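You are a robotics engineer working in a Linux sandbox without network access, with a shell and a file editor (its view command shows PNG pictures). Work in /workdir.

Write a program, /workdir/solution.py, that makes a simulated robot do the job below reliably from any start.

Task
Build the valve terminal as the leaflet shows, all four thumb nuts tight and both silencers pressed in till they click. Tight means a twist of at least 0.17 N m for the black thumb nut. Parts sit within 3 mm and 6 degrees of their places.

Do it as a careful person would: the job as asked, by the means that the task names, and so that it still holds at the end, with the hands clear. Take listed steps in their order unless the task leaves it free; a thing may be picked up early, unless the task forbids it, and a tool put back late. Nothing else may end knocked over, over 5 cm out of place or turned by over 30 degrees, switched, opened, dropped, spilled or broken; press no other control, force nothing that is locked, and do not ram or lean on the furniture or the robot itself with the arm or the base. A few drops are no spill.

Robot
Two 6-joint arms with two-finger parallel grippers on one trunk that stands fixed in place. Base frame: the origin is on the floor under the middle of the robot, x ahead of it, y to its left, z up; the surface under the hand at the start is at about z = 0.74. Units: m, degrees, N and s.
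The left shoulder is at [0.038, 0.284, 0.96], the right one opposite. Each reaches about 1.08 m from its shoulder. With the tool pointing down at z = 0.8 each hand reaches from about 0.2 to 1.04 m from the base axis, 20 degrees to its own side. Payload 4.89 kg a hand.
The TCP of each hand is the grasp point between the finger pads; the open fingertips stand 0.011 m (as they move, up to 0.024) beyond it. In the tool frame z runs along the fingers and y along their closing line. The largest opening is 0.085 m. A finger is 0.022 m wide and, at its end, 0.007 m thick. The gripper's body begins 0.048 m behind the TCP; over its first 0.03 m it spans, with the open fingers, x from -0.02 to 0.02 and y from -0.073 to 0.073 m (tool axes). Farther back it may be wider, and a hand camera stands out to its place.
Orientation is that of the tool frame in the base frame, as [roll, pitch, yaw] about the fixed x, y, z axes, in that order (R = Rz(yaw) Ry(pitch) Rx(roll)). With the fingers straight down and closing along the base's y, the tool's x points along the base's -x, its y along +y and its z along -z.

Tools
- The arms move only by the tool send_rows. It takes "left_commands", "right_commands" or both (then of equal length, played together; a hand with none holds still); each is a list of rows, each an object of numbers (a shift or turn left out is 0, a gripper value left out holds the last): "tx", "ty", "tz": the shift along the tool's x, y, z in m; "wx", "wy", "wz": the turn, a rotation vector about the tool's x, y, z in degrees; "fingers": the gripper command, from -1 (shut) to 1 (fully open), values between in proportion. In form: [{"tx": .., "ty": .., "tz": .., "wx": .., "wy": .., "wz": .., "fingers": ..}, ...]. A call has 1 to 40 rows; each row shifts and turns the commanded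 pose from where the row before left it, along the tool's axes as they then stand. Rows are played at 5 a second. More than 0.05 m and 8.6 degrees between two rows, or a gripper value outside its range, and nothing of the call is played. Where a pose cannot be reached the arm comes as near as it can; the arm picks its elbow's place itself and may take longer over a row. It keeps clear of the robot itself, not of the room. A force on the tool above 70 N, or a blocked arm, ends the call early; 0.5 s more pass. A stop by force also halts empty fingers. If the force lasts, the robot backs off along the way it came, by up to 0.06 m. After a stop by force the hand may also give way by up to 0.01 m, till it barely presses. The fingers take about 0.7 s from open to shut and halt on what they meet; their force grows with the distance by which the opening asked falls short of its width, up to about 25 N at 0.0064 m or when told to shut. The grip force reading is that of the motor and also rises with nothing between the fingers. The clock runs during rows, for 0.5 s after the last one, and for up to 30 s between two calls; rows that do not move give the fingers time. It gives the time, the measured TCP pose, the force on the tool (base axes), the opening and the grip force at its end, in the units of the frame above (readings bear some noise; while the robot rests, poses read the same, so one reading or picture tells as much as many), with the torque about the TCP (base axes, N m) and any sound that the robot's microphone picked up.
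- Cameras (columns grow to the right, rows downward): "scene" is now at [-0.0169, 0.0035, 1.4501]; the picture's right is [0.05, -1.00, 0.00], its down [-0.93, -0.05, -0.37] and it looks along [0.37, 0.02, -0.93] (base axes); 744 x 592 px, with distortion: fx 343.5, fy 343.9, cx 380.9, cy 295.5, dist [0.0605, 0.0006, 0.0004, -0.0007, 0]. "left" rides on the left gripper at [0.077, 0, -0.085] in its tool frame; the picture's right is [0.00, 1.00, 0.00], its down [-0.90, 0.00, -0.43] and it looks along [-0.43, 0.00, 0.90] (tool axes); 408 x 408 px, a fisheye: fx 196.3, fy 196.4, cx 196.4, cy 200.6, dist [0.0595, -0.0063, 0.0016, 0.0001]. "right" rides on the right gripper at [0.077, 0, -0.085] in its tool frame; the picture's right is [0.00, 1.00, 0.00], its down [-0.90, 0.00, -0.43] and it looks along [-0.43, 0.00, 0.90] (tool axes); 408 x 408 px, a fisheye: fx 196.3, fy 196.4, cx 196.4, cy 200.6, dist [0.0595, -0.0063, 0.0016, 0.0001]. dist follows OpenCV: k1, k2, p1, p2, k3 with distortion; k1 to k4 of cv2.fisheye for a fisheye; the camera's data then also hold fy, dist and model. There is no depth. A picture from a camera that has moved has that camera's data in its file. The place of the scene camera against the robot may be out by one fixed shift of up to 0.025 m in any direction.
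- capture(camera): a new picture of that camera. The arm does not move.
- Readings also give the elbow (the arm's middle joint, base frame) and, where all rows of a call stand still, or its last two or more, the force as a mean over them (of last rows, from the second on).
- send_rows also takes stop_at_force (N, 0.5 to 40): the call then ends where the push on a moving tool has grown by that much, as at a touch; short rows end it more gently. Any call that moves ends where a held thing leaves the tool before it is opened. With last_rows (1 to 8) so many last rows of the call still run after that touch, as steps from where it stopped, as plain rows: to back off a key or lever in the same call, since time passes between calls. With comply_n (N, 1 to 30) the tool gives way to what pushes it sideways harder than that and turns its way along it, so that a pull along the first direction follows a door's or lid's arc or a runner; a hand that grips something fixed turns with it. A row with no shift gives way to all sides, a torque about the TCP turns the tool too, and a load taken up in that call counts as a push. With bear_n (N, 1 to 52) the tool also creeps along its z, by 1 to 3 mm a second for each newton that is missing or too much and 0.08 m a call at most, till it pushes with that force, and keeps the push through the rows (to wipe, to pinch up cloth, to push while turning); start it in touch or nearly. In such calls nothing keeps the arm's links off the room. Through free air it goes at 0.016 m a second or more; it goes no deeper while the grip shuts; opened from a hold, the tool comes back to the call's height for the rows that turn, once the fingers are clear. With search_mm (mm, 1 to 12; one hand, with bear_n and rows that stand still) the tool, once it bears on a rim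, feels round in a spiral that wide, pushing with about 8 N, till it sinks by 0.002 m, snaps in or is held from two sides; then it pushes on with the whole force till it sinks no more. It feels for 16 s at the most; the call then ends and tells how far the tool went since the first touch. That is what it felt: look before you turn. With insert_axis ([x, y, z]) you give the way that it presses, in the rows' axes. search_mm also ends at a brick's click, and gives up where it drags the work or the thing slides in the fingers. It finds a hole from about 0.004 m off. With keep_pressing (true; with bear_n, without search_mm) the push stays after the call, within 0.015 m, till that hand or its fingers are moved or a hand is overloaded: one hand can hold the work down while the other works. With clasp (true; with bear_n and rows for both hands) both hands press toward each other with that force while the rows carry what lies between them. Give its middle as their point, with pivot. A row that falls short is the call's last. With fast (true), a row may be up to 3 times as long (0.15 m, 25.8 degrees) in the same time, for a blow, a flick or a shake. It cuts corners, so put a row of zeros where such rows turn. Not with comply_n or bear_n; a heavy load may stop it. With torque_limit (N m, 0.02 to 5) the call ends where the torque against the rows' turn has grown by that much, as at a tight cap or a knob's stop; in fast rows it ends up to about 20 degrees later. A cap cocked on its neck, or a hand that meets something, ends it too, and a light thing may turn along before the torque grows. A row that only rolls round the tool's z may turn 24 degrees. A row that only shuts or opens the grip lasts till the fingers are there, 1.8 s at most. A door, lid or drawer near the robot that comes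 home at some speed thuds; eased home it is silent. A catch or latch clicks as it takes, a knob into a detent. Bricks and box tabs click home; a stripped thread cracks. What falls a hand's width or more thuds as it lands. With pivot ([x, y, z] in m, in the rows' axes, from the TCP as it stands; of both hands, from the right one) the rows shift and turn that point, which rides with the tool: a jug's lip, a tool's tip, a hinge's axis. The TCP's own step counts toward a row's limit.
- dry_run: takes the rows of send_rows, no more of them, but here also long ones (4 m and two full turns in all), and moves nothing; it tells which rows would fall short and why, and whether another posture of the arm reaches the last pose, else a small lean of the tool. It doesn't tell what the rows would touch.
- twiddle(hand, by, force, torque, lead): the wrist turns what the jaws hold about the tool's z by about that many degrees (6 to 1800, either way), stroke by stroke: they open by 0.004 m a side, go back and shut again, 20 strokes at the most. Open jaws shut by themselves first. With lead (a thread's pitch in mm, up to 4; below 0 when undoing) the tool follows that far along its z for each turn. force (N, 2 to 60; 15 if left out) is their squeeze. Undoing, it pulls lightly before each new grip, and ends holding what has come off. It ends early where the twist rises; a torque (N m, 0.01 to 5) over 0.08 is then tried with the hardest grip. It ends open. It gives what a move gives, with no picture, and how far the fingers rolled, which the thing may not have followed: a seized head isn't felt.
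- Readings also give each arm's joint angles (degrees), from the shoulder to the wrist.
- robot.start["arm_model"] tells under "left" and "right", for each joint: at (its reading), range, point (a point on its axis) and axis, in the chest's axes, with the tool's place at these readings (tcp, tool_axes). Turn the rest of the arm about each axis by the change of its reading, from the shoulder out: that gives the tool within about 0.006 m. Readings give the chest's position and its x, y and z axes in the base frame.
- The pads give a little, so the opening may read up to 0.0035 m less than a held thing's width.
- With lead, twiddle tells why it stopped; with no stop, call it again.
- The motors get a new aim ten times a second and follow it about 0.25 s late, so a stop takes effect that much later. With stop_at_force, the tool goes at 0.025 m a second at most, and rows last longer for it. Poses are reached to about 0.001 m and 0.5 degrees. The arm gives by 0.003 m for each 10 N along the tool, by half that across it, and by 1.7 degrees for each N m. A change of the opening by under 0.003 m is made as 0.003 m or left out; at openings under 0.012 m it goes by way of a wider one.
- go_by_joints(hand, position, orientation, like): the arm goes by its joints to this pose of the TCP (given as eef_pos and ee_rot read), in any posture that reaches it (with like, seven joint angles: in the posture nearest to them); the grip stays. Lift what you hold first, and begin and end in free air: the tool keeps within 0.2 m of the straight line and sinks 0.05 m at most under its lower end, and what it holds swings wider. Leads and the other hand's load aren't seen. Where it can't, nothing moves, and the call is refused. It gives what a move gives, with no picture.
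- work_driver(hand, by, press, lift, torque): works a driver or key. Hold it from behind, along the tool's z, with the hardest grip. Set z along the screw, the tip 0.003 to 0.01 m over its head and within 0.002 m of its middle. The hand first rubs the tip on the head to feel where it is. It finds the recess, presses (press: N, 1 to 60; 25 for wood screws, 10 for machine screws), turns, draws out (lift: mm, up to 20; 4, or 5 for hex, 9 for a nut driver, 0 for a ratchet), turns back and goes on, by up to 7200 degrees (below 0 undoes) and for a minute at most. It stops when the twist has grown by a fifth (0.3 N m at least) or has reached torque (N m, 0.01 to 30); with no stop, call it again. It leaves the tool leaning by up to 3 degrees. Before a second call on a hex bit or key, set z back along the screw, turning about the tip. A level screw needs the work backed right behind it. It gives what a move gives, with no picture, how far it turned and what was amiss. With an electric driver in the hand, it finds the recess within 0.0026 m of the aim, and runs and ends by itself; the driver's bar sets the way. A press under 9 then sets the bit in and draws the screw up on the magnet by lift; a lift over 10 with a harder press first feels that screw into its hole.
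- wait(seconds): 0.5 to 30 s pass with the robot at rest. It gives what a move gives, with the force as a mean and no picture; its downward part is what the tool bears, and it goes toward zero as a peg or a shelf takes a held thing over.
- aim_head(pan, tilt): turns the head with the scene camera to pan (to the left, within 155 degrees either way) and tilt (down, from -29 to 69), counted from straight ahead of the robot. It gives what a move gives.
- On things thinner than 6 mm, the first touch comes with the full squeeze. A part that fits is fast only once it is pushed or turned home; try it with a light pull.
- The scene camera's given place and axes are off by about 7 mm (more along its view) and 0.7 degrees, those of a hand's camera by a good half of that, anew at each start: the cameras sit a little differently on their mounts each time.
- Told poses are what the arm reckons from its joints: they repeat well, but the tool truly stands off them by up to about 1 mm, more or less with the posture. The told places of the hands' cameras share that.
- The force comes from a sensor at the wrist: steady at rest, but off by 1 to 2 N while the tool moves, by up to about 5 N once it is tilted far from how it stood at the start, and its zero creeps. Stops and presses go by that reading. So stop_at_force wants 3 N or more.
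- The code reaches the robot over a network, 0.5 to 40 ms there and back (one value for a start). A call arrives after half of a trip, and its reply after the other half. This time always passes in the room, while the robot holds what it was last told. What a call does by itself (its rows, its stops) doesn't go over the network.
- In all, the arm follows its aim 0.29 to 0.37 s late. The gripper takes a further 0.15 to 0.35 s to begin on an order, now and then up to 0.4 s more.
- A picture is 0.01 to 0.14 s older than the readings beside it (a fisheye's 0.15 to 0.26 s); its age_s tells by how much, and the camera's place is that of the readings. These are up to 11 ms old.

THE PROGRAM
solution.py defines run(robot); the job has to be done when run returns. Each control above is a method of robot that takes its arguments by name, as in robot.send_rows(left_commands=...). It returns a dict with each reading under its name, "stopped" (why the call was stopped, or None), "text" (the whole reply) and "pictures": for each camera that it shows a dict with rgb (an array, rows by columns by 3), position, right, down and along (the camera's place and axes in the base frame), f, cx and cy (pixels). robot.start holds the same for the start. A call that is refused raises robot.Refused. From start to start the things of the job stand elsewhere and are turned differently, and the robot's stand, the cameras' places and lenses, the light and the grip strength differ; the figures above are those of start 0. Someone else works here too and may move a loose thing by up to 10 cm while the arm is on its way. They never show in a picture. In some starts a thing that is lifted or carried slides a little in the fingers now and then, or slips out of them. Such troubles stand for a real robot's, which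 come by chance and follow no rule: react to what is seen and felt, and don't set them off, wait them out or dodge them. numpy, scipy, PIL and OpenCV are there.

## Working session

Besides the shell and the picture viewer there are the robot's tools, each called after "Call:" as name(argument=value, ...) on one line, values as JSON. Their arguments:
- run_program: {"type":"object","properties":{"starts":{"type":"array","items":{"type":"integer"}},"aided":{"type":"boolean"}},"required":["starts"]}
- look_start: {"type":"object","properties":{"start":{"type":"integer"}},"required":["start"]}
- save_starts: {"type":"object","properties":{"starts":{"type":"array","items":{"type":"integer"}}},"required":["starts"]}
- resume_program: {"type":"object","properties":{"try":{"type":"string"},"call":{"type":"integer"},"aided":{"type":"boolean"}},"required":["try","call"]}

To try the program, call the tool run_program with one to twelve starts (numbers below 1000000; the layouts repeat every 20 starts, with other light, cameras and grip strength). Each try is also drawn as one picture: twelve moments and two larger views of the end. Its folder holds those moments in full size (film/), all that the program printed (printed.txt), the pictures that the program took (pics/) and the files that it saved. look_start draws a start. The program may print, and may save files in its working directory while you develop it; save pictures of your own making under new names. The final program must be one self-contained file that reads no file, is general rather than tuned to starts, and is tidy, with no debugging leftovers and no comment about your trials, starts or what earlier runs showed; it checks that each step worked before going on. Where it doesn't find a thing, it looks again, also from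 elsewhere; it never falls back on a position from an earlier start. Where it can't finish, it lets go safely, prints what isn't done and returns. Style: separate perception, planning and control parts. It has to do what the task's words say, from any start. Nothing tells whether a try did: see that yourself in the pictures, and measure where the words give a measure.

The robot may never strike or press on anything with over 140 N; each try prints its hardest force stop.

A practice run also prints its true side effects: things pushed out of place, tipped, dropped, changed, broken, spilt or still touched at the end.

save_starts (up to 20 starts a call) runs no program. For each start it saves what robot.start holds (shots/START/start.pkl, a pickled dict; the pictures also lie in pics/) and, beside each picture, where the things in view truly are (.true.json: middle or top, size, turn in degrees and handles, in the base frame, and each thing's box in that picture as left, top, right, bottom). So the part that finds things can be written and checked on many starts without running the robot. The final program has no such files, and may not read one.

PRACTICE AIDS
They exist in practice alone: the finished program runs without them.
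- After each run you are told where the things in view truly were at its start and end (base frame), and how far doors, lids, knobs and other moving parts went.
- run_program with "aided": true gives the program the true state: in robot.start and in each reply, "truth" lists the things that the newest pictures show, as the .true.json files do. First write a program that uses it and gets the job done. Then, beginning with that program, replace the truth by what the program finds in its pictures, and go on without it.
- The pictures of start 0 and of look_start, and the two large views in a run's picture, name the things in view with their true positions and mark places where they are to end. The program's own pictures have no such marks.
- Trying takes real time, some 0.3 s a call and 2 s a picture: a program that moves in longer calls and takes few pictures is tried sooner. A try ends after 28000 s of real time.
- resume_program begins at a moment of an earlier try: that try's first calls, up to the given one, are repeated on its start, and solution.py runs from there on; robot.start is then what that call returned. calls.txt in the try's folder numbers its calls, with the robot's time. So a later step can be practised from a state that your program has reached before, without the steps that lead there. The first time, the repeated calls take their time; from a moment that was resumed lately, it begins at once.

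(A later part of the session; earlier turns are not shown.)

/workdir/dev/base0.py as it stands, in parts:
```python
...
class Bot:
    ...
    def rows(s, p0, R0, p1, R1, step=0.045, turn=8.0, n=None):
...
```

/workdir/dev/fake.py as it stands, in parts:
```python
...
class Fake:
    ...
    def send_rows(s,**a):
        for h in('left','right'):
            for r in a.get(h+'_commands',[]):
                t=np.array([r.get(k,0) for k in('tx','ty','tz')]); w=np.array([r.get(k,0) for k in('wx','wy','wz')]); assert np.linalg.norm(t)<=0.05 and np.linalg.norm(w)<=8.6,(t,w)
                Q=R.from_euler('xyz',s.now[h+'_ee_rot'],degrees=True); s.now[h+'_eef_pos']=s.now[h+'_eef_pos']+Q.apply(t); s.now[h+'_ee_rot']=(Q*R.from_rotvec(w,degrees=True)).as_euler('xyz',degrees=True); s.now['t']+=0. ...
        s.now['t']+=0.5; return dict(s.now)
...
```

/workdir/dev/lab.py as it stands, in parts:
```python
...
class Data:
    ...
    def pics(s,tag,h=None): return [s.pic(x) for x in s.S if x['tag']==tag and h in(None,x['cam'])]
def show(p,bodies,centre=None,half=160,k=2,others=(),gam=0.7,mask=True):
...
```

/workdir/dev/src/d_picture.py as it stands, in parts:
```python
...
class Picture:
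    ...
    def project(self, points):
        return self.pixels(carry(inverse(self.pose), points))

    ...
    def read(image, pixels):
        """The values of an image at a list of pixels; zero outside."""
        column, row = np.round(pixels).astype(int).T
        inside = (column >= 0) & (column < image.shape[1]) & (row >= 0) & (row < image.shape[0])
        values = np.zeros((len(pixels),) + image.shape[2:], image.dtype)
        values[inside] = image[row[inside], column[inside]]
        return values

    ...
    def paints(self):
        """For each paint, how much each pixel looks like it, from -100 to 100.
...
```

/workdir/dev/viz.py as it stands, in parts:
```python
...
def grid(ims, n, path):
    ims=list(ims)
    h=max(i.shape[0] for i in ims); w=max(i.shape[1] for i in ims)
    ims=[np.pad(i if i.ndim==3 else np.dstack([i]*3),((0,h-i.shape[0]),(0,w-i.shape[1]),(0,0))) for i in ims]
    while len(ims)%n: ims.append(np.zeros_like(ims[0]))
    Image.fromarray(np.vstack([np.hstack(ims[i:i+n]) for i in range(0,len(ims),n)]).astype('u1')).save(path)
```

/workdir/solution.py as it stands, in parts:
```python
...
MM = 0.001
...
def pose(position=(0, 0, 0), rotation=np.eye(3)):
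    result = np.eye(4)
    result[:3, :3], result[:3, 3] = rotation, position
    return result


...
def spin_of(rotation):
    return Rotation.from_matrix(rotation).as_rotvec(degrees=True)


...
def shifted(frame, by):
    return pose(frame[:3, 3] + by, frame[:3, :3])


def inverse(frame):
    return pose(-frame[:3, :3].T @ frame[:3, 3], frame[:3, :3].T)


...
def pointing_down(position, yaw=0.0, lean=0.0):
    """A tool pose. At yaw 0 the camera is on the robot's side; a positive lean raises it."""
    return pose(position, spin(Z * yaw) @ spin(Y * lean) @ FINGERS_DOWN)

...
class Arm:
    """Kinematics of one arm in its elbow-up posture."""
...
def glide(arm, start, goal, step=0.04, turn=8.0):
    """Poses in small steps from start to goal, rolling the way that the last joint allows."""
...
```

```bash
cd /workdir; cat runs/008*/printed.txt | cut -c1-230 | head -50; echo; grep -v truth runs/007*/printed.txt | cut -c1-250 | tail -32
```

```text
[25.2, 13.3, 0.0, 115.8, 129.2, 89.8, 25.2] True
open t 80.1 [0.4568, 0.0841, 0.8844] [-179.7, 0.0, 180.0] j7 25.2 F [0.3, -0.5, 0.2] M [0.05, 0.03, 0.01] w 0.0327 0.1 []
back t 81.8 [0.4568, 0.0841, 0.8844] [-180.0, -0.3, -59.8] j7 145.4 F [0.4, 0.1, 0.3] M [-0.02, 0.04, 0.01] w 0.0327 0.1 []
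    truth [([0.433, -0.02, 0.806], -90.0, 0, [0.752, 0.861]), ([0.457, 0.084, 0.863], 3.0, 0, [0.856, 0.871])]
shut t 83.1 [0.4567, 0.084, 0.8844] [-180.0, -0.3, -59.8] j7 145.5 F [0.5, 0.1, -0.1] M [-0.01, 0.05, 0.01] w 0.0248 8.3 []
turn t 86.2 [0.4567, 0.0839, 0.8839] [180.0, 0.1, 12.1] j7 -142.6 F [0.4, 0.2, 0.5] M [0.02, 0.07, 0.03] w 0.0248 7.2 []
open+back t 89.9 [0.4568, 0.0839, 0.884] [180.0, -0.2, -60.0] j7 145.3 F [0.3, 0.1, 0.1] M [-0.02, 0.05, 0.01] w 0.0335 0.1 []
    truth [([0.433, -0.02, 0.806], -90.0, 0, [0.752, 0.861]), ([0.457, 0.084, 0.863], 76.0, 0, [0.855, 0.87])]
shut t 91.3 [0.4567, 0.0838, 0.8841] [180.0, -0.2, -59.9] j7 145.4 F [-0.3, -0.1, 0.3] M [-0.04, 0.05, 0.02] w 0.024 6.2 []
turn t 94.4 [0.457, 0.0841, 0.883] [-180.0, 0.1, 12.2] j7 -142.6 F [-0.2, -0.2, 3.2] M [0.04, -0.03, 0.03] w 0.0243 5.8 []
open+back t 98.2 [0.4567, 0.0846, 0.8822] [-180.0, -0.3, -59.7] j7 145.5 F [0.3, -0.3, 0.2] M [0.05, 0.05, 0.0] w 0.0327 0.1 []
shut t 99.5 [0.4567, 0.0845, 0.8822] [179.9, -0.3, -59.6] j7 145.6 F [0.0, -0.1, 0.0] M [0.0, 0.01, 0.01] w 0.0248 7.7 []
turn t 102.6 [0.4566, 0.084, 0.8814] [179.8, 0.1, 12.2] j7 -142.6 F [-0.3, 0.1, 0.0] M [-0.01, -0.05, 0.03] w 0.0248 7.6 []
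open+back t 106.1 [0.4564, 0.0839, 0.8813] [-180.0, -0.1, -59.7] j7 145.6 F [0.4, -0.1, -0.1] M [0.01, 0.05, 0.01] w 0.0335 0.0 []
shut t 107.2 [0.4565, 0.084, 0.8814] [-180.0, -0.1, -59.7] j7 145.6 F [0.7, 0.4, 0.1] M [0.0, 0.01, 0.0] w 0.0243 7.2 []
turn t 110.7 [0.4568, 0.0843, 0.8804] [179.7, 0.1, 11.8] j7 -143.0 F [0.0, -0.1, 2.9] M [0.03, -0.01, 0.02] w 0.024 6.8 []
open+back t 114.4 [0.4567, 0.0842, 0.88] [-180.0, -0.1, -59.9] j7 145.5 F [0.0, 0.3, 0.2] M [-0.05, 0.0, 0.01] w 0.0327 0.1 []
    truth [([0.433, -0.02, 0.806], -90.0, 0, [0.752, 0.861]), ([0.457, 0.084, 0.86], -62.0, 0, [0.853, 0.868])]
shut t 115.7 [0.4568, 0.0843, 0.8801] [-180.0, -0.1, -59.8] j7 145.5 F [0.3, 0.2, 0.4] M [-0.02, 0.02, 0.01] w 0.0248 7.3 []
turn t 118.8 [0.4567, 0.0841, 0.8792] [179.8, 0.1, 12.1] j7 -142.6 F [0.3, 0.1, 0.7] M [-0.01, 0.02, 0.02] w 0.0248 7.5 []
open+back t 122.5 [0.4566, 0.084, 0.8789] [-179.9, 0.0, -59.9] j7 145.5 F [0.3, 0.0, 0.1] M [0.0, 0.06, 0.0] w 0.0335 0.0 []
shut t 124.0 [0.4567, 0.084, 0.8789] [-179.9, 0.0, -59.9] j7 145.5 F [0.8, 0.2, 0.3] M [-0.02, 0.07, -0.01] w 0.0243 6.8 []
turn t 127.1 [0.457, 0.0839, 0.8779] [179.7, 0.0, 12.0] j7 -142.8 F [0.2, -0.2, 0.9] M [-0.01, -0.02, 0.02] w 0.024 6.7 []
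open+back t 130.8 [0.4568, 0.0839, 0.8776] [179.9, 0.0, -59.6] j7 145.6 F [0.3, -0.1, 0.2] M [0.01, 0.04, 0.0] w 0.0327 0.1 []
shut t 132.2 [0.4568, 0.0839, 0.8776] [179.9, 0.0, -60.0] j7 145.2 F [0.5, 0.2, 0.2] M [-0.03, 0.08, 0.0] w 0.0248 7.2 []
turn t 135.2 [0.4567, 0.0841, 0.8766] [179.7, -0.2, 12.2] j7 -142.5 F [-0.5, 0.2, 3.0] M [0.08, 0.03, 0.03] w 0.0248 7.2 []
open+back t 138.8 [0.4566, 0.0841, 0.8765] [-180.0, 0.0, -59.9] j7 145.4 F [0.0, 0.1, 0.5] M [-0.03, -0.01, 0.02] w 0.0335 0.0 []
shut t 140.1 [0.4568, 0.0842, 0.8765] [-180.0, 0.0, -59.9] j7 145.4 F [0.5, 0.7, 0.2] M [0.0, -0.04, -0.01] w 0.0243 7.1 []
turn t 142.4 [0.4568, 0.0841, 0.8748] [-179.8, 0.1, 126.2] j7 -28.6 F [0.9, -0.1, 0.2] M [0.0, 0.07, -0.01] w 0.0248 7.1 ['stopped in row 10 (left hand): the torque grew by the amount asked; the commanded pose is now the measured 
rest t 143.7 [0.4568, 0.0841, 0.8748] [-179.8, 0.1, 128.1] j7 -26.7 F [0.6, -0.4, 0.5] M [0.05, 0.08, 0.01] w 0.0248 7.1 []
    truth [([0.433, -0.02, 0.806], -90.0, 0, [0.752, 0.861]), ([0.457, 0.084, 0.857], 15.0, 0, [0.85, 0.865])]
open+back t 146.7 [0.4569, 0.084, 0.8752] [179.9, -0.2, -60.9] j7 144.3 F [0.0, -0.5, 0.6] M [0.07, 0.0, 0.0] w 0.0332 0.1 []
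shut t 148.2 [0.4568, 0.084, 0.8752] [179.9, -0.2, -60.9] j7 144.3 F [0.1, -1.1, 0.6] M [0.18, 0.02, 0.0] w 0.024 26.0 []
creep t 149.5 [0.4568, 0.084, 0.8752] [179.9, -0.2, -63.8] j7 141.4 F [0.8, 0.2, 0.4] M [-0.01, 0.04, 0.04] w 0.024 25.8 []
creep t 150.8 [0.4568, 0.084, 0.8752] [179.9, -0.3, -66.8] j7 138.4 F [0.0, -0.4, -0.1] M [0.03, 0.0, 0.05] w 0.024 25.6 []
creep t 152.1 [0.4568, 0.084, 0.8752] [179.9, -0.3, -69.8] j7 135.4 F [0.5, 0.0, 0.5] M [-0.01, 0.0, 0.06] w 0.024 26.0 []
creep t 153.4 [0.4568, 0.084, 0.8752] [179.9, -0.4, -72.8] j7 132.4 F [0.0, 0.1, 0.6] M [-0.01, 0.03, 0.05] w 0.024 26.1 []
creep t 154.8 [0.4568, 0.084, 0.8752] [179.9, -0.4, -75.7] j7 129.4 F [-0.5, -0.9, 0.4] M [0.09, -0.05, 0.06] w 0.024 25.7 []
creep t 156.1 [0.4568, 0.084, 0.8752] [179.9, -0.4, -78.6] j7 126.5 F [-0.7, 0.6, 0.8] M [-0.06, 0.01, 0.08] w 0.024 26.3 []
creep t 157.4 [0.4568, 0.0839, 0.8752] [179.9, -0.2, -81.8] j7 123.4 F [0.8, -0.8, 0.0] M [0.06, 0.07, 0.07] w 0.024 25.9 []
creep t 158.7 [0.4568, 0.0839, 0.8752] [179.9, -0.2, -84.8] j7 120.4 F [1.3, -0.6, 0.7] M [0.13, 0.1, 0.09] w 0.024 25.8 []
    truth [([0.433, -0.02, 0.806], -90.0, 0, [0.752, 0.861]), ([0.457, 0.084, 0.857], -9.0, 0, [0.85, 0.865])]
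creep t 160.6 [0.4568, 0.0839, 0.8751] [179.8, -0.2, -94.7] j7 110.4 F [1.2, -0.5, 0.3] M [0.0, 0.04, 0.17] w 0.024 25.7 []
creep t 162.5 [0.4568, 0.0841, 0.875] [179.8, -0.3, -104.4] j7 100.7 F [0.0, 0.4, 0.6] M [0.01, 0.08, 0.3] w 0.0243 26.2 []
creep t 165.3 [0.4569, 0.0843, 0.8745] [179.8, -0.3, -114.7] j7 90.5 F [0.2, -0.5, -2.4] M [0.02, -0.06, 0.12] w 0.0248 25.7 []
creep t 167.2 [0.4571, 0.0844, 0.8743] [179.9, -0.3, -124.7] j7 80.5 F [0.2, -0.6, -3.4] M [-0.02, 0.07, 0.1] w 0.0248 26.0 []
creep t 169.2 [0.4572, 0.0844, 0.8744] [179.9, -0.3, -134.4] j7 70.7 F [-0.6, 0.1, -2.3] M [0.0, -0.07, 0.19] w 0.024 25.7 []
creep t 171.1 [0.4573, 0.0844, 0.8743] [-180.0, -0.2, -144.6] j7 60.6 F [3.0, -0.5, -3.2] M [0.01, -0.02, 0.19] w 0.0248 26.0 []
    truth [([0.433, -0.02, 0.806], -90.0, 0, [0.752, 0.861]), ([0.457, 0.084, 0.857], -30.0, 0, [0.85, 0.865])]
open t 173.9 [0.4572, 0.0845, 0.8731] [-180.0, -0.2, -145.1] j7 60.1 F [0.5, -0.5, 0.3] M [0.07, 0.06, 0.01] w 0.0335 0.0 []

right_eef_pos: [0.3996, -0.5504, 1.2997]
right_ee_rot: [-179.9, 0.1, -180.0]
right_force: [0.3, 0.2, -0.2]
right_torque: [-0.02, 0.06, 0.0]
right_width: 0.0853
right_grasp_force: 0.0
right_joint angles: [-42.6, -15.6, 0.0, 79.6, 64.1, 90.0, -42.6]
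right_elbow: [-0.0191, -0.337, 1.3689]
left joints allow a turn about the tool's z of: [200.0, -150.0]
chest position: [-0.0001, 0.0001, 0.96]
chest axes: [[1.0, 0.0, 0.0], [0.0, 1.0, 0.0], [0.0, 0.0, 1.0]]
head pan, tilt: [0.3, 60.9]
stopped in row 8 (left hand): the force on the tool changed by as much as was asked; the commanded pose now lies on the row's line, as far along as the tool got
twiddle t 98.8 p [0.457  0.0839 0.8838] e [ 0.4 -0.3  5.1] [  -0.3   -0.2 -179.6] F [0.1, -0.4, 0.2] M [0.06, 0.01, -0.01] w 0.0381 0.0 ['fingers rolled: 360.0', 'strokes: 3'] 
[25.2, 13.4, 0.0, 115.7, 129.0, 89.8, -154.3]
twiddle t 128.4 p [0.4562 0.084  0.8828] e [-0.4 -0.2  4.1] [  -0.6    0.5 -179.3] F [-0.1, 0.0, 0.5] M [-0.01, -0.01, 0.0] w 0.0381 0.1 ['fingers rolled: 360.0', 'strokes: 3'] 
[25.4, 13.6, 0.0, 115.5, 128.6, 90.1, -153.7]
twiddle t 193.3 p [0.4569 0.0839 0.8819] e [ 0.3 -0.3  3.2] [   0.1    0.9 -178.6] F [0.5, 0.1, 0.6] M [-0.01, 0.08, 0.01] w 0.0381 0.1 ['fingers rolled: 900.0', 'strokes: 6'] 
[25.6, 13.7, 0.0, 115.6, 129.2, 90.6, -152.8]
twiddle t 252.0 p [0.4565 0.0842 0.8817] e [-0.1  0.   3. ] [  0.5   0.6 -40.8] F [0.2, 0.1, 0.8] M [-0.01, 0.04, 0.01] w 0.0375 0.0 ['fingers rolled: 559.0', 'strokes: 6', 'stopped: the twist at the wrist rose to the torque asked for'] STOP
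[25.5, 13.8, 0.0, 115.4, 128.7, 90.5, -15.1]
p [ 0.279  -0.1039  0.752 ] rpy [  0.    0.  -88.5] {} mad 0.25 [0. 0.]
at t 259.8 p [ 0.2795 -0.1032  0.8082] e [0.5 0.7 0.2] [ 0.  -0.3  0.1] F [0.4, 0.3, 0.5] M [-0.04, 0.06, 0.01] w 0.0375 0.1 [] 
p [ 0.2794 -0.104   0.752 ] rpy [  0.    0.  -87.9] {} mad 0.18 [-0.  0.]
shut t 261.3 p [ 0.2795 -0.1032  0.8083] e [0.5 0.7 0.3] [ 0.  -0.3  0.1] F [0.3, 0.0, 0.7] M [-0.02, 0.05, 0.01] w 0.0181 25.7 [] 
up t 263.2 p [ 0.279  -0.1033  0.9502] e [-0.   0.6  0.2] [ 0.1 -0.3  0.1] F [0.3, -0.3, -0.2] M [0.04, 0.05, 0.0] w 0.0181 25.5 [] 
[0.     0.0001 0.0562]
over t 267.4 p [ 0.4077 -0.1287  0.8712] e [-0.2  0.2 22.7] [ 0.1 -0.1 -0.1] F [0.1, 0.1, 0.5] M [-0.01, 0.03, 0.02] w 0.0181 25.8 [] 
  down t 270.5 p [ 0.4085 -0.1289  0.8512] e [0.6 0.  2.7] [-0.3 -0.2 -0. ] F [0.3, -0.8, 0.3] M [-0.03, 0.02, 0.01] w 0.0175 25.9 [] STOP
bear 10 t 272.2 p [ 0.4088 -0.1293  0.8494] e [ 0.9 -0.4  0.9] [-0.3 -0.2 -0. ] F [1.8, -1.1, 8.4] M [-0.02, 0.08, 0.0] w 0.0175 25.8 [] 
bear 18 t 273.9 p [ 0.4085 -0.1298  0.8483] e [ 0.6 -0.9 -0.2] [-0.1 -0.  -0. ] F [-2.5, 0.4, 18.1] M [0.05, 0.12, 0.04] w 0.0175 25.5 ['heard: snap'] 
bear 26 t 275.7 p [ 0.4086 -0.1298  0.8482] e [ 0.7 -0.9 -0.3] [-0.2 -0.  -0.1] F [-3.5, 2.3, 24.7] M [0.05, 0.2, 0.02] w 0.0175 25.6 [] 
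```

```bash
cd /workdir; python - <<'E'
import pickle,glob
D=pickle.load(open('runs/013_start0/data.pkl','rb'))
for k,v in D['start'].items():
    if k not in('truth',): print(k,repr(v)[:900])
print(D['shots'][3]['read']['text'])
print({k:(v if k not in('rgb','truth','read') else '') for k,v in D['shots'][3].items()})
E
cat runs/013_start0/printed.txt
```

```text
stopped None
text 't: 0.0\nleft_eef_pos: [0.5203, 0.2088, 1.0776]\nleft_ee_rot: [180.0, 0.0, -180.0]\nleft_force: [0.0, 0.0, 0.0]\nleft_torque: [0.0, 0.0, 0.0]\nleft_width: 0.0851\nleft_grasp_force: 0.0\nleft_joint angles: [9.3, 0.3, 0.0, 99.3, 99.6, 90.0, 9.3]\nleft_elbow: [0.0609, 0.4132, 1.3848]\nright_eef_pos: [0.527, -0.1917, 1.1117]\nright_ee_rot: [-180.0, 0.0, 180.0]\nright_force: [0.0, 0.0, 0.0]\nright_torque: [0.0, 0.0, 0.0]\nright_width: 0.0851\nright_grasp_force: 0.1\nright_joint angles: [11.1, 1.6, 0.0, 93.0, 94.5, 90.0, 11.1]\nright_elbow: [0.0701, -0.4112, 1.3851]\nchest position: [-0.0001, 0.0001, 0.96]\nchest axes: [[1.0, 0.0, 0.0], [0.0, 1.0, 0.0], [0.0, 0.0, 1.0]]\nhead pan, tilt: [2.9, 68.0]'
t 0.0
left_eef_pos [0.5203, 0.2088, 1.0776]
left_ee_rot [180.0, 0.0, -180.0]
left_force [0.0, 0.0, 0.0]
left_torque [0.0, 0.0, 0.0]
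left_width 0.0851
left_grasp_force 0.0
left_joint angles [9.3, 0.3, 0.0, 99.3, 99.6, 90.0, 9.3]
left_elbow [0.0609, 0.4132, 1.3848]
right_eef_pos [0.527, -0.1917, 1.1117]
right_ee_rot [-180.0, 0.0, 180.0]
right_force [0.0, 0.0, 0.0]
right_torque [0.0, 0.0, 0.0]
right_width 0.0851
right_grasp_force 0.1
right_joint angles [11.1, 1.6, 0.0, 93.0, 94.5, 90.0, 11.1]
right_elbow [0.0701, -0.4112, 1.3851]
chest position [-0.0001, 0.0001, 0.96]
chest axes [[1.0, 0.0, 0.0], [0.0, 1.0, 0.0], [0.0, 0.0, 1.0]]
head pan, tilt [2.9, 68.0]
arm_model {'left': {'at': [9.3, 0.27, 0.0, 99.35, 99.61, 89.99, 9.3], 'range': [[-170.0, 170.0], [-95.0, 112.0], [0.0, 0.0], [2.0, 164.0], [-66.0, 273.0], [-170.0, 170.0], [-175.0, 175.0]], 'point': [[0.06, 0.42, 0.0], [0.0377, 0.2838, 0.0], [0.0377, 0.2838, 0.0], [0.0608, 0.4128, 0.425], [0.4422, 0.3503, 0.3595], [0.4217, 0.225, 0.3595], [0.5204, 0.2088, 0.2595]], 'axis': [[0.0, 0.0, -1.0], [0.1616, 0.9869, 0.0], [0.0, 0.0, 0.0], [0.1616, 0.9869, 0.0], [-0.1616, -0.9869, 0.0], [0.9869, -0.1616, 0.0], [0.0, 0.0001, 1.0]], 'slides': [False, False, False, False, False, False, False], 'tcp': [0.5204, 0.2088, 0.1175], 'tool_axes': [[-1.0, 0.0, 0.0], [0.0, 1.0, -0.0001], [0.0, -0.0001, -1.0]]}, 'right': {'at': [11.13, 1.55, 0.0, 92.99, 94.53, 90.03, 11.14], 'range': [[-170.0, 170.0], [-95.0, 112.0], [0.0, 0.0], [2.0, 164.0], [-66.0, 273.0], [-170.0, 170.0], [-175.0, 175.0]], 'point': [[0.06, -0.42, 0.0
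t: 19.9
left_eef_pos: [0.4495, 0.0636, 0.8595]
left_ee_rot: [179.7, 0.1, -120.2]
left_force: [-0.8, -0.2, -0.1]
left_mean force: [-0.54, -0.07, -0.25]
left_torque: [0.01, -0.13, -0.01]
left_width: 0.0851
left_grasp_force: 0.0
left_joint angles: [27.8, 16.9, 0.0, 115.6, 132.2, 90.2, 87.7]
left_elbow: [0.1661, 0.356, 1.3671]
right_eef_pos: [0.3799, -0.3595, 1.42]
right_ee_rot: [-180.0, 0.0, 180.0]
right_force: [1.1, -0.6, -1.1]
right_mean force: [0.99, -0.56, -0.85]
right_torque: [0.1, 0.16, -0.02]
right_width: 0.0851
right_grasp_force: 0.1
right_joint angles: [-13.5, -10.0, 0.0, 53.7, 43.6, 90.0, -13.5]
right_elbow: [-0.01, -0.3959, 1.379]
left joints allow a turn about the tool's z of: [260.0, -80.0]
chest position: [-0.0001, 0.0001, 0.96]
chest axes: [[1.0, 0.0, 0.0], [0.0, 1.0, 0.0], [0.0, 0.0, 1.0]]
head pan, tilt: [0.0, 55.1]
{'position': array([ 0.4101, -0.0036,  0.9437]), 'right': array([-0.8647,  0.5022,  0.0048]), 'down': array([0.4544, 0.7784, 0.4332]), 'along': array([ 0.2139,  0.3768, -0.9013]), 'f': 196.3, 'cx': 196.4, 'cy': 200.6, 'fy': 196.4, 'dist': array([ 0.0595, -0.0063,  0.0016,  0.0001]), 'model': 'fisheye', 'age_s': 0.219, 'rgb': '', 'tag': 'man', 'cam': 'left', 'truth': '', 'read': ''}
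off left [0.002  0.6195]
off right [0.0034 0.3316]
vet right [0.22 0.29 0.84] right hand would fall short: row 2, 3, 4 (row 2: the arm would meet the other arm; short by 0.032 m and 0.0 degrees; no clear posture reaches the last pose from here; it 
vet right [0.22 0.29 0.84] right hand would fall short: row 2, 3, 4 (row 2: the arm would meet the other arm; short by 0.019 m and 0.0 degrees; no clear posture reaches the last pose from here; it 
off right [0.0034 0.1733]
off right [0.0021 0.1414]
real 148.70603919029236 cpu 10.84629362 t 184.9
```

```bash
cd /workdir/dev; cat > ex9.py <<'E'

def run(robot):
    np.set_printoptions(precision=2,suppress=True,linewidth=200)
    now=dict(robot.start)
    tool=lambda: pose(now['left_eef_pos'],Rotation.from_euler('xyz',now['left_ee_rot'],degrees=True).as_matrix())
    arm=Arm(now['arm_model']['left'],np.array(now['chest position']))
    def send(poses,a=None,**o):
        a=tool() if a is None else a; rows=[]
        for T in poses:
            d=inverse(a)@T; a=T; rows.append(dict(zip(('tx','ty','tz','wx','wy','wz'),map(float,np.r_[d[:3,3],spin_of(d[:3,:3])]))))
        now.update(robot.send_rows(left_commands=rows,**o))
    err=lambda T: np.r_[(tool()[:3,3]-T[:3,3])*1e3,spin_of(tool()[:3,:3]@T[:3,:3].T)]
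    A=pointing_down((0.42,0.1,1.0),40)
    send(glide(arm,tool(),A)+[A]*2); print('long',err(A))
    for k in range(2): now.update(robot.wait(seconds=0.5)); print('wait',err(A))
    for k in range(2): now.update(robot.send_rows(left_commands=[{},{}])); print('zero',err(A))
    B=tool()
    for k in range(8): now.update(robot.send_rows(left_commands=[dict(ty=0.0003),{}])); print('0.3',(inverse(B)@tool())[:3,3]*1e3)
    for k in range(3): send([A,A]); print('aim',err(A))
    for j,P in enumerate(((0.42,0.1),(0.55,-0.1),(0.35,0.0))):
        A=pointing_down((*P,1.0),40-50*j)
        send(glide(arm,tool(),A)+[A]*2); print('long',err(A))
        for k in range(1,5):
            T=shifted(A,-Z*0.004*k); send(glide(arm,tool(),T,0.002)+[T]); print('  down',err(T))
        for d in ((1.6,0),(-1.6,0),(0,1.6)):
            U=shifted(T,np.r_[d,4]*MM); send([U,U]); e=err(U); V=shifted(U,-Z*0.004); send(glide(arm,tool(),V,0.001),stop_at_force=4); print('  poke',e,err(V))
E
cat src/*.py ex9.py > ../solution.py; (for i in $(seq 1 12); do sleep 5; ps -eo pid,rss,pcpu,cmd --sort=-rss | head -5 | cut -c1-150; free -m | sed -n 2p; done > ../tmp/mon.txt 2>&1 &)
```

```text
(no output)
```

Call:
run_program(starts=[5], aided=true)

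```text
start 5: the program ran to its end; ended at 67 s after 49 calls; force stops 0; side effects: none; picture: runs/014_start5/film.png
truly, at the start (base frame, m): valve manifold middle [0.433, -0.02, 0.806], turned -90.0 degrees; blue valve middle [0.532, 0.296, 0.774], turned -2.0 degrees; solenoid coil middle [0.251, 0.268, 0.767], turned 50.0 degrees; green valve middle [0.402, 0.236, 0.774], turned -25.0 degrees; solenoid coil middle [0.286, 0.111, 0.767], turned -18.0 degrees; orange valve middle [0.308, 0.358, 0.774], turned -99.0 degrees; solenoid coil middle [0.391, 0.394, 0.763], turned -172.0 degrees; red blanking plate middle [0.264, -0.238, 0.76], turned -136.0 degrees; black thumb nut middle [0.277, -0.367, 0.759], turned -152.0 degrees; black thumb nut middle [0.49, -0.218, 0.759], turned -17.0 degrees; black thumb nut middle [0.556, -0.362, 0.75], turned 121.0 degrees; black thumb nut middle [0.328, -0.15, 0.759], turned 0.0 degrees; white silencer middle [0.279, -0.104, 0.779], turned -164.0 degrees; white silencer middle [0.524, -0.309, 0.779], turned 52.0 degrees; valve terminal leaflet middle [0.686, -0.097, 0.873], turned -92.0 degrees; valve terminal board middle [0.383, -0.02, 0.755], turned -90.0 degrees
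truly, at the end (base frame, m): valve manifold middle [0.433, -0.02, 0.806], turned -90.0 degrees; blue valve middle [0.532, 0.296, 0.774], turned -2.0 degrees; solenoid coil middle [0.251, 0.268, 0.767], turned 50.0 degrees; green valve middle [0.402, 0.236, 0.774], turned -25.0 degrees; solenoid coil middle [0.286, 0.111, 0.767], turned -18.0 degrees; orange valve middle [0.308, 0.358, 0.774], turned -99.0 degrees; solenoid coil middle [0.391, 0.394, 0.763], turned -172.0 degrees; red blanking plate middle [0.264, -0.238, 0.76], turned -136.0 degrees; black thumb nut middle [0.277, -0.367, 0.759], turned -152.0 degrees; black thumb nut middle [0.49, -0.218, 0.759], turned -17.0 degrees; black thumb nut middle [0.556, -0.362, 0.75], turned 121.0 degrees; black thumb nut middle [0.328, -0.15, 0.759], turned 0.0 degrees; white silencer middle [0.279, -0.104, 0.779], turned -164.0 degrees; white silencer middle [0.524, -0.309, 0.779], turned 52.0 degrees; valve terminal board middle [0.383, -0.02, 0.755], turned -90.0 degrees; valve terminal leaflet middle [0.686, -0.097, 0.873], turned -92.0 degrees
long [-0.5  -0.3  -0.2  -0.08 -0.06 -0.3 ]
wait [-0.3  -0.2  -0.2  -0.08 -0.06 -0.3 ]
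wait [-0.3  -0.2  -0.2  -0.08 -0.06 -0.3 ]
zero [-0.3  -0.2  -0.2  -0.08 -0.06 -0.3 ]
zero [-0.3  -0.2  -0.2  -0.08 -0.06 -0.3 ]
0.3 [0. 0. 0.]
0.3 [-0.83  1.   -0.4 ]
0.3 [-0.77  0.92 -0.4 ]
0.3 [-0.77  0.92 -0.4 ]
0.3 [-0.05  1.78 -0.3 ]
0.3 [-0.52  2.04 -0.4 ]
0.3 [-0.46  1.96 -0.3 ]
0.3 [-0.52  2.04 -0.3 ]
aim [-0.4   0.7  -0.1  -0.08 -0.06  0.2 ]
aim [-0.4  -0.6   0.1  -0.08 -0.06  0.2 ]
aim [ 0.3   0.2   0.    0.17  0.27 -0.1 ]
long [ 0.2   0.1   0.1   0.17  0.27 -0.1 ]
  down [ 0.1   0.1  -0.1   0.19 -0.23 -0.1 ]
  down [-0.9   0.1   0.2  -0.31 -0.26 -0.1 ]
  down [ 0.2  -0.2  -0.4  -0.33  0.24  0.4 ]
  down [ 0.2  -0.3   0.    0.23  0.19 -0.1 ]
  poke [ 0.5  -0.1   0.3   0.26 -0.31 -0.1 ] [-0.5  -0.2  -0.4  -0.31 -0.26 -0.1 ]
  poke [ 0.    0.3  -0.2   0.23  0.19  0.3 ] [ 0.    0.5   0.3  -0.19  0.23 -0.1 ]
  poke [ 0.4  -0.1  -0.4   0.26 -0.31 -0.1 ] [-0.5  -0.4   0.8  -0.19  0.23 -0.1 ]
long [ 0.5   0.   -0.6   0.03  0.2  -0.1 ]
  down [ 0.3   0.1   0.4   0.05 -0.31  0.  ]
  down [ 0.5  0.1  0.  -0.   0.   0.3]
  down [-0.6  0.2 -0.2 -0.   0.  -0.2]
  down [-0.5 -0.1  0.2 -0.   0.   0.3]
  poke [ 0.4 -0.1  0.   0.  -0.  -0.2] [ 0.5 -0.4  0.   0.  -0.  -0.2]
  poke [-0.2 -0.2 -0.2  0.  -0.   0.3] [-0.2  0.8  0.   0.  -0.  -0.2]
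  poke [ 0.2  0.2  0.  -0.   0.   0.3] [-0.3  0.  -0.2 -0.   0.  -0.2]
long [-0.2  -0.4   0.1  -0.2   0.35 -0.  ]
  down [ 0.4  -0.1   0.4  -0.12 -0.19  0.  ]
  down [-0.4  -0.2  -0.4   0.32 -0.16 -0.  ]
  down [-0.3   0.7   0.2  -0.01  0.22  0.  ]
  down [ 0.3  -0.1  -0.2   0.06 -0.31  0.  ]
  poke [ 0.3  -0.1  -0.2  -0.01  0.22  0.  ] [ 0.1  -0.1  -0.5   0.07  0.27  0.  ]
  poke [-0.3  -0.    0.6   0.06 -0.31  0.  ] [-0.4  -0.1   0.1   0.06 -0.31  0.  ]
  poke [-0.2   0.4  -0.8  -0.01  0.22  0.  ] [0.5  0.5  0.9  0.07 0.27 0.  ]
```

```bash
sleep 20; head -30 /workdir/tmp/mon.txt
```

```text
  PID   RSS %CPU CMD
    1 13716  0.3 /process_api --firecracker-init --addr 0.0.0.0:2024 --max-ws-buffer-size 32768 --block-local-connections --log-vsock-port 5002 --cont
 3611  3988  0.0 ps -eo pid,rss,pcpu,cmd --sort=-rss
  446  3428  0.0 bash /dev/fd/3
Mem:            3984         292        3740          13         151        3692
  PID   RSS %CPU CMD
    1 13716  0.3 /process_api --firecracker-init --addr 0.0.0.0:2024 --max-ws-buffer-size 32768 --block-local-connections --log-vsock-port 5002 --cont
 3617  3980  0.0 ps -eo pid,rss,pcpu,cmd --sort=-rss
  446  3428  0.0 bash /dev/fd/3
Mem:            3984         292        3740          13         151        3692
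  PID   RSS %CPU CMD
    1 13292  0.3 /process_api --firecracker-init --addr 0.0.0.0:2024 --max-ws-buffer-size 32768 --block-local-connections --log-vsock-port 5002 --cont
 3623  3988  0.0 ps -eo pid,rss,pcpu,cmd --sort=-rss
 3625  3444  0.0 cut -c1-150
Mem:            3984         292        3740          13         151        3692
  PID   RSS %CPU CMD
    1 13292  0.3 /process_api --firecracker-init --addr 0.0.0.0:2024 --max-ws-buffer-size 32768 --block-local-connections --log-vsock-port 5002 --cont
 3629  3988  0.0 ps -eo pid,rss,pcpu,cmd --sort=-rss
 3631  3432  0.0 cut -c1-150
Mem:            3984         292        3740          13         151        3692
  PID   RSS %CPU CMD
    1 13292  0.3 /process_api --firecracker-init --addr 0.0.0.0:2024 --max-ws-buffer-size 32768 --block-local-connections --log-vsock-port 5002 --cont
 3635  3960  0.0 ps -eo pid,rss,pcpu,cmd --sort=-rss
  446  3428  0.0 bash /dev/fd/3
Mem:            3984         292        3740          13         151        3692
```

```bash
cd /workdir/dev; export OMP_NUM_THREADS=1; python - <<'E'
import sys; sys.argv=['x']
exec(open('u5.py').read())
d=Data(12); P=d.pics('sweep'); print(d.B[:3,3],d.L[:3,3])
for c in ([0.259,-0.387,0.759],[0.24,-0.17,0.759]):
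    print([ (int(p.read(p.clear,p.project([c]))[0]), int(p.read(p.paints['black'],p.project([c]))[0])) for p in P])
for p in P: print(p.eye,p.pose[:3,2])
grid([show(p,[],centre=p.eye+p.pose[:3,2],half=300,k=0.6) for p in P[6:]],4,'../tmp/a.png')
E
```

```text
[ 0.379 -0.015  0.752] [ 0.729 -0.081  0.74 ]
[(0, 0), (0, 0), (0, 0), (0, 0), (0, 0), (0, 0), (0, 0), (0, 0)]
[(1, 100), (0, 0), (0, 0), (0, 0), (0, 0), (0, 0), (0, 0), (0, 0)]
[ 0.268 -0.017  1.01 ] [ 0.437 -0.001 -0.899]
[0.268 0.192 1.01 ] [ 0.437 -0.001 -0.899]
[0.265 0.402 1.078] [ 0.428  0.004 -0.904]
[0.489 0.401 1.011] [ 0.435  0.004 -0.9  ]
[0.488 0.193 1.011] [ 0.437 -0.004 -0.899]
[ 0.489 -0.018  1.01 ] [ 0.435 -0.001 -0.9  ]
[ 0.478 -0.439  1.03 ] [ 0.379  0.213 -0.901]
[ 0.481 -0.221  1.03 ] [ 0.433  0.007 -0.901]
```

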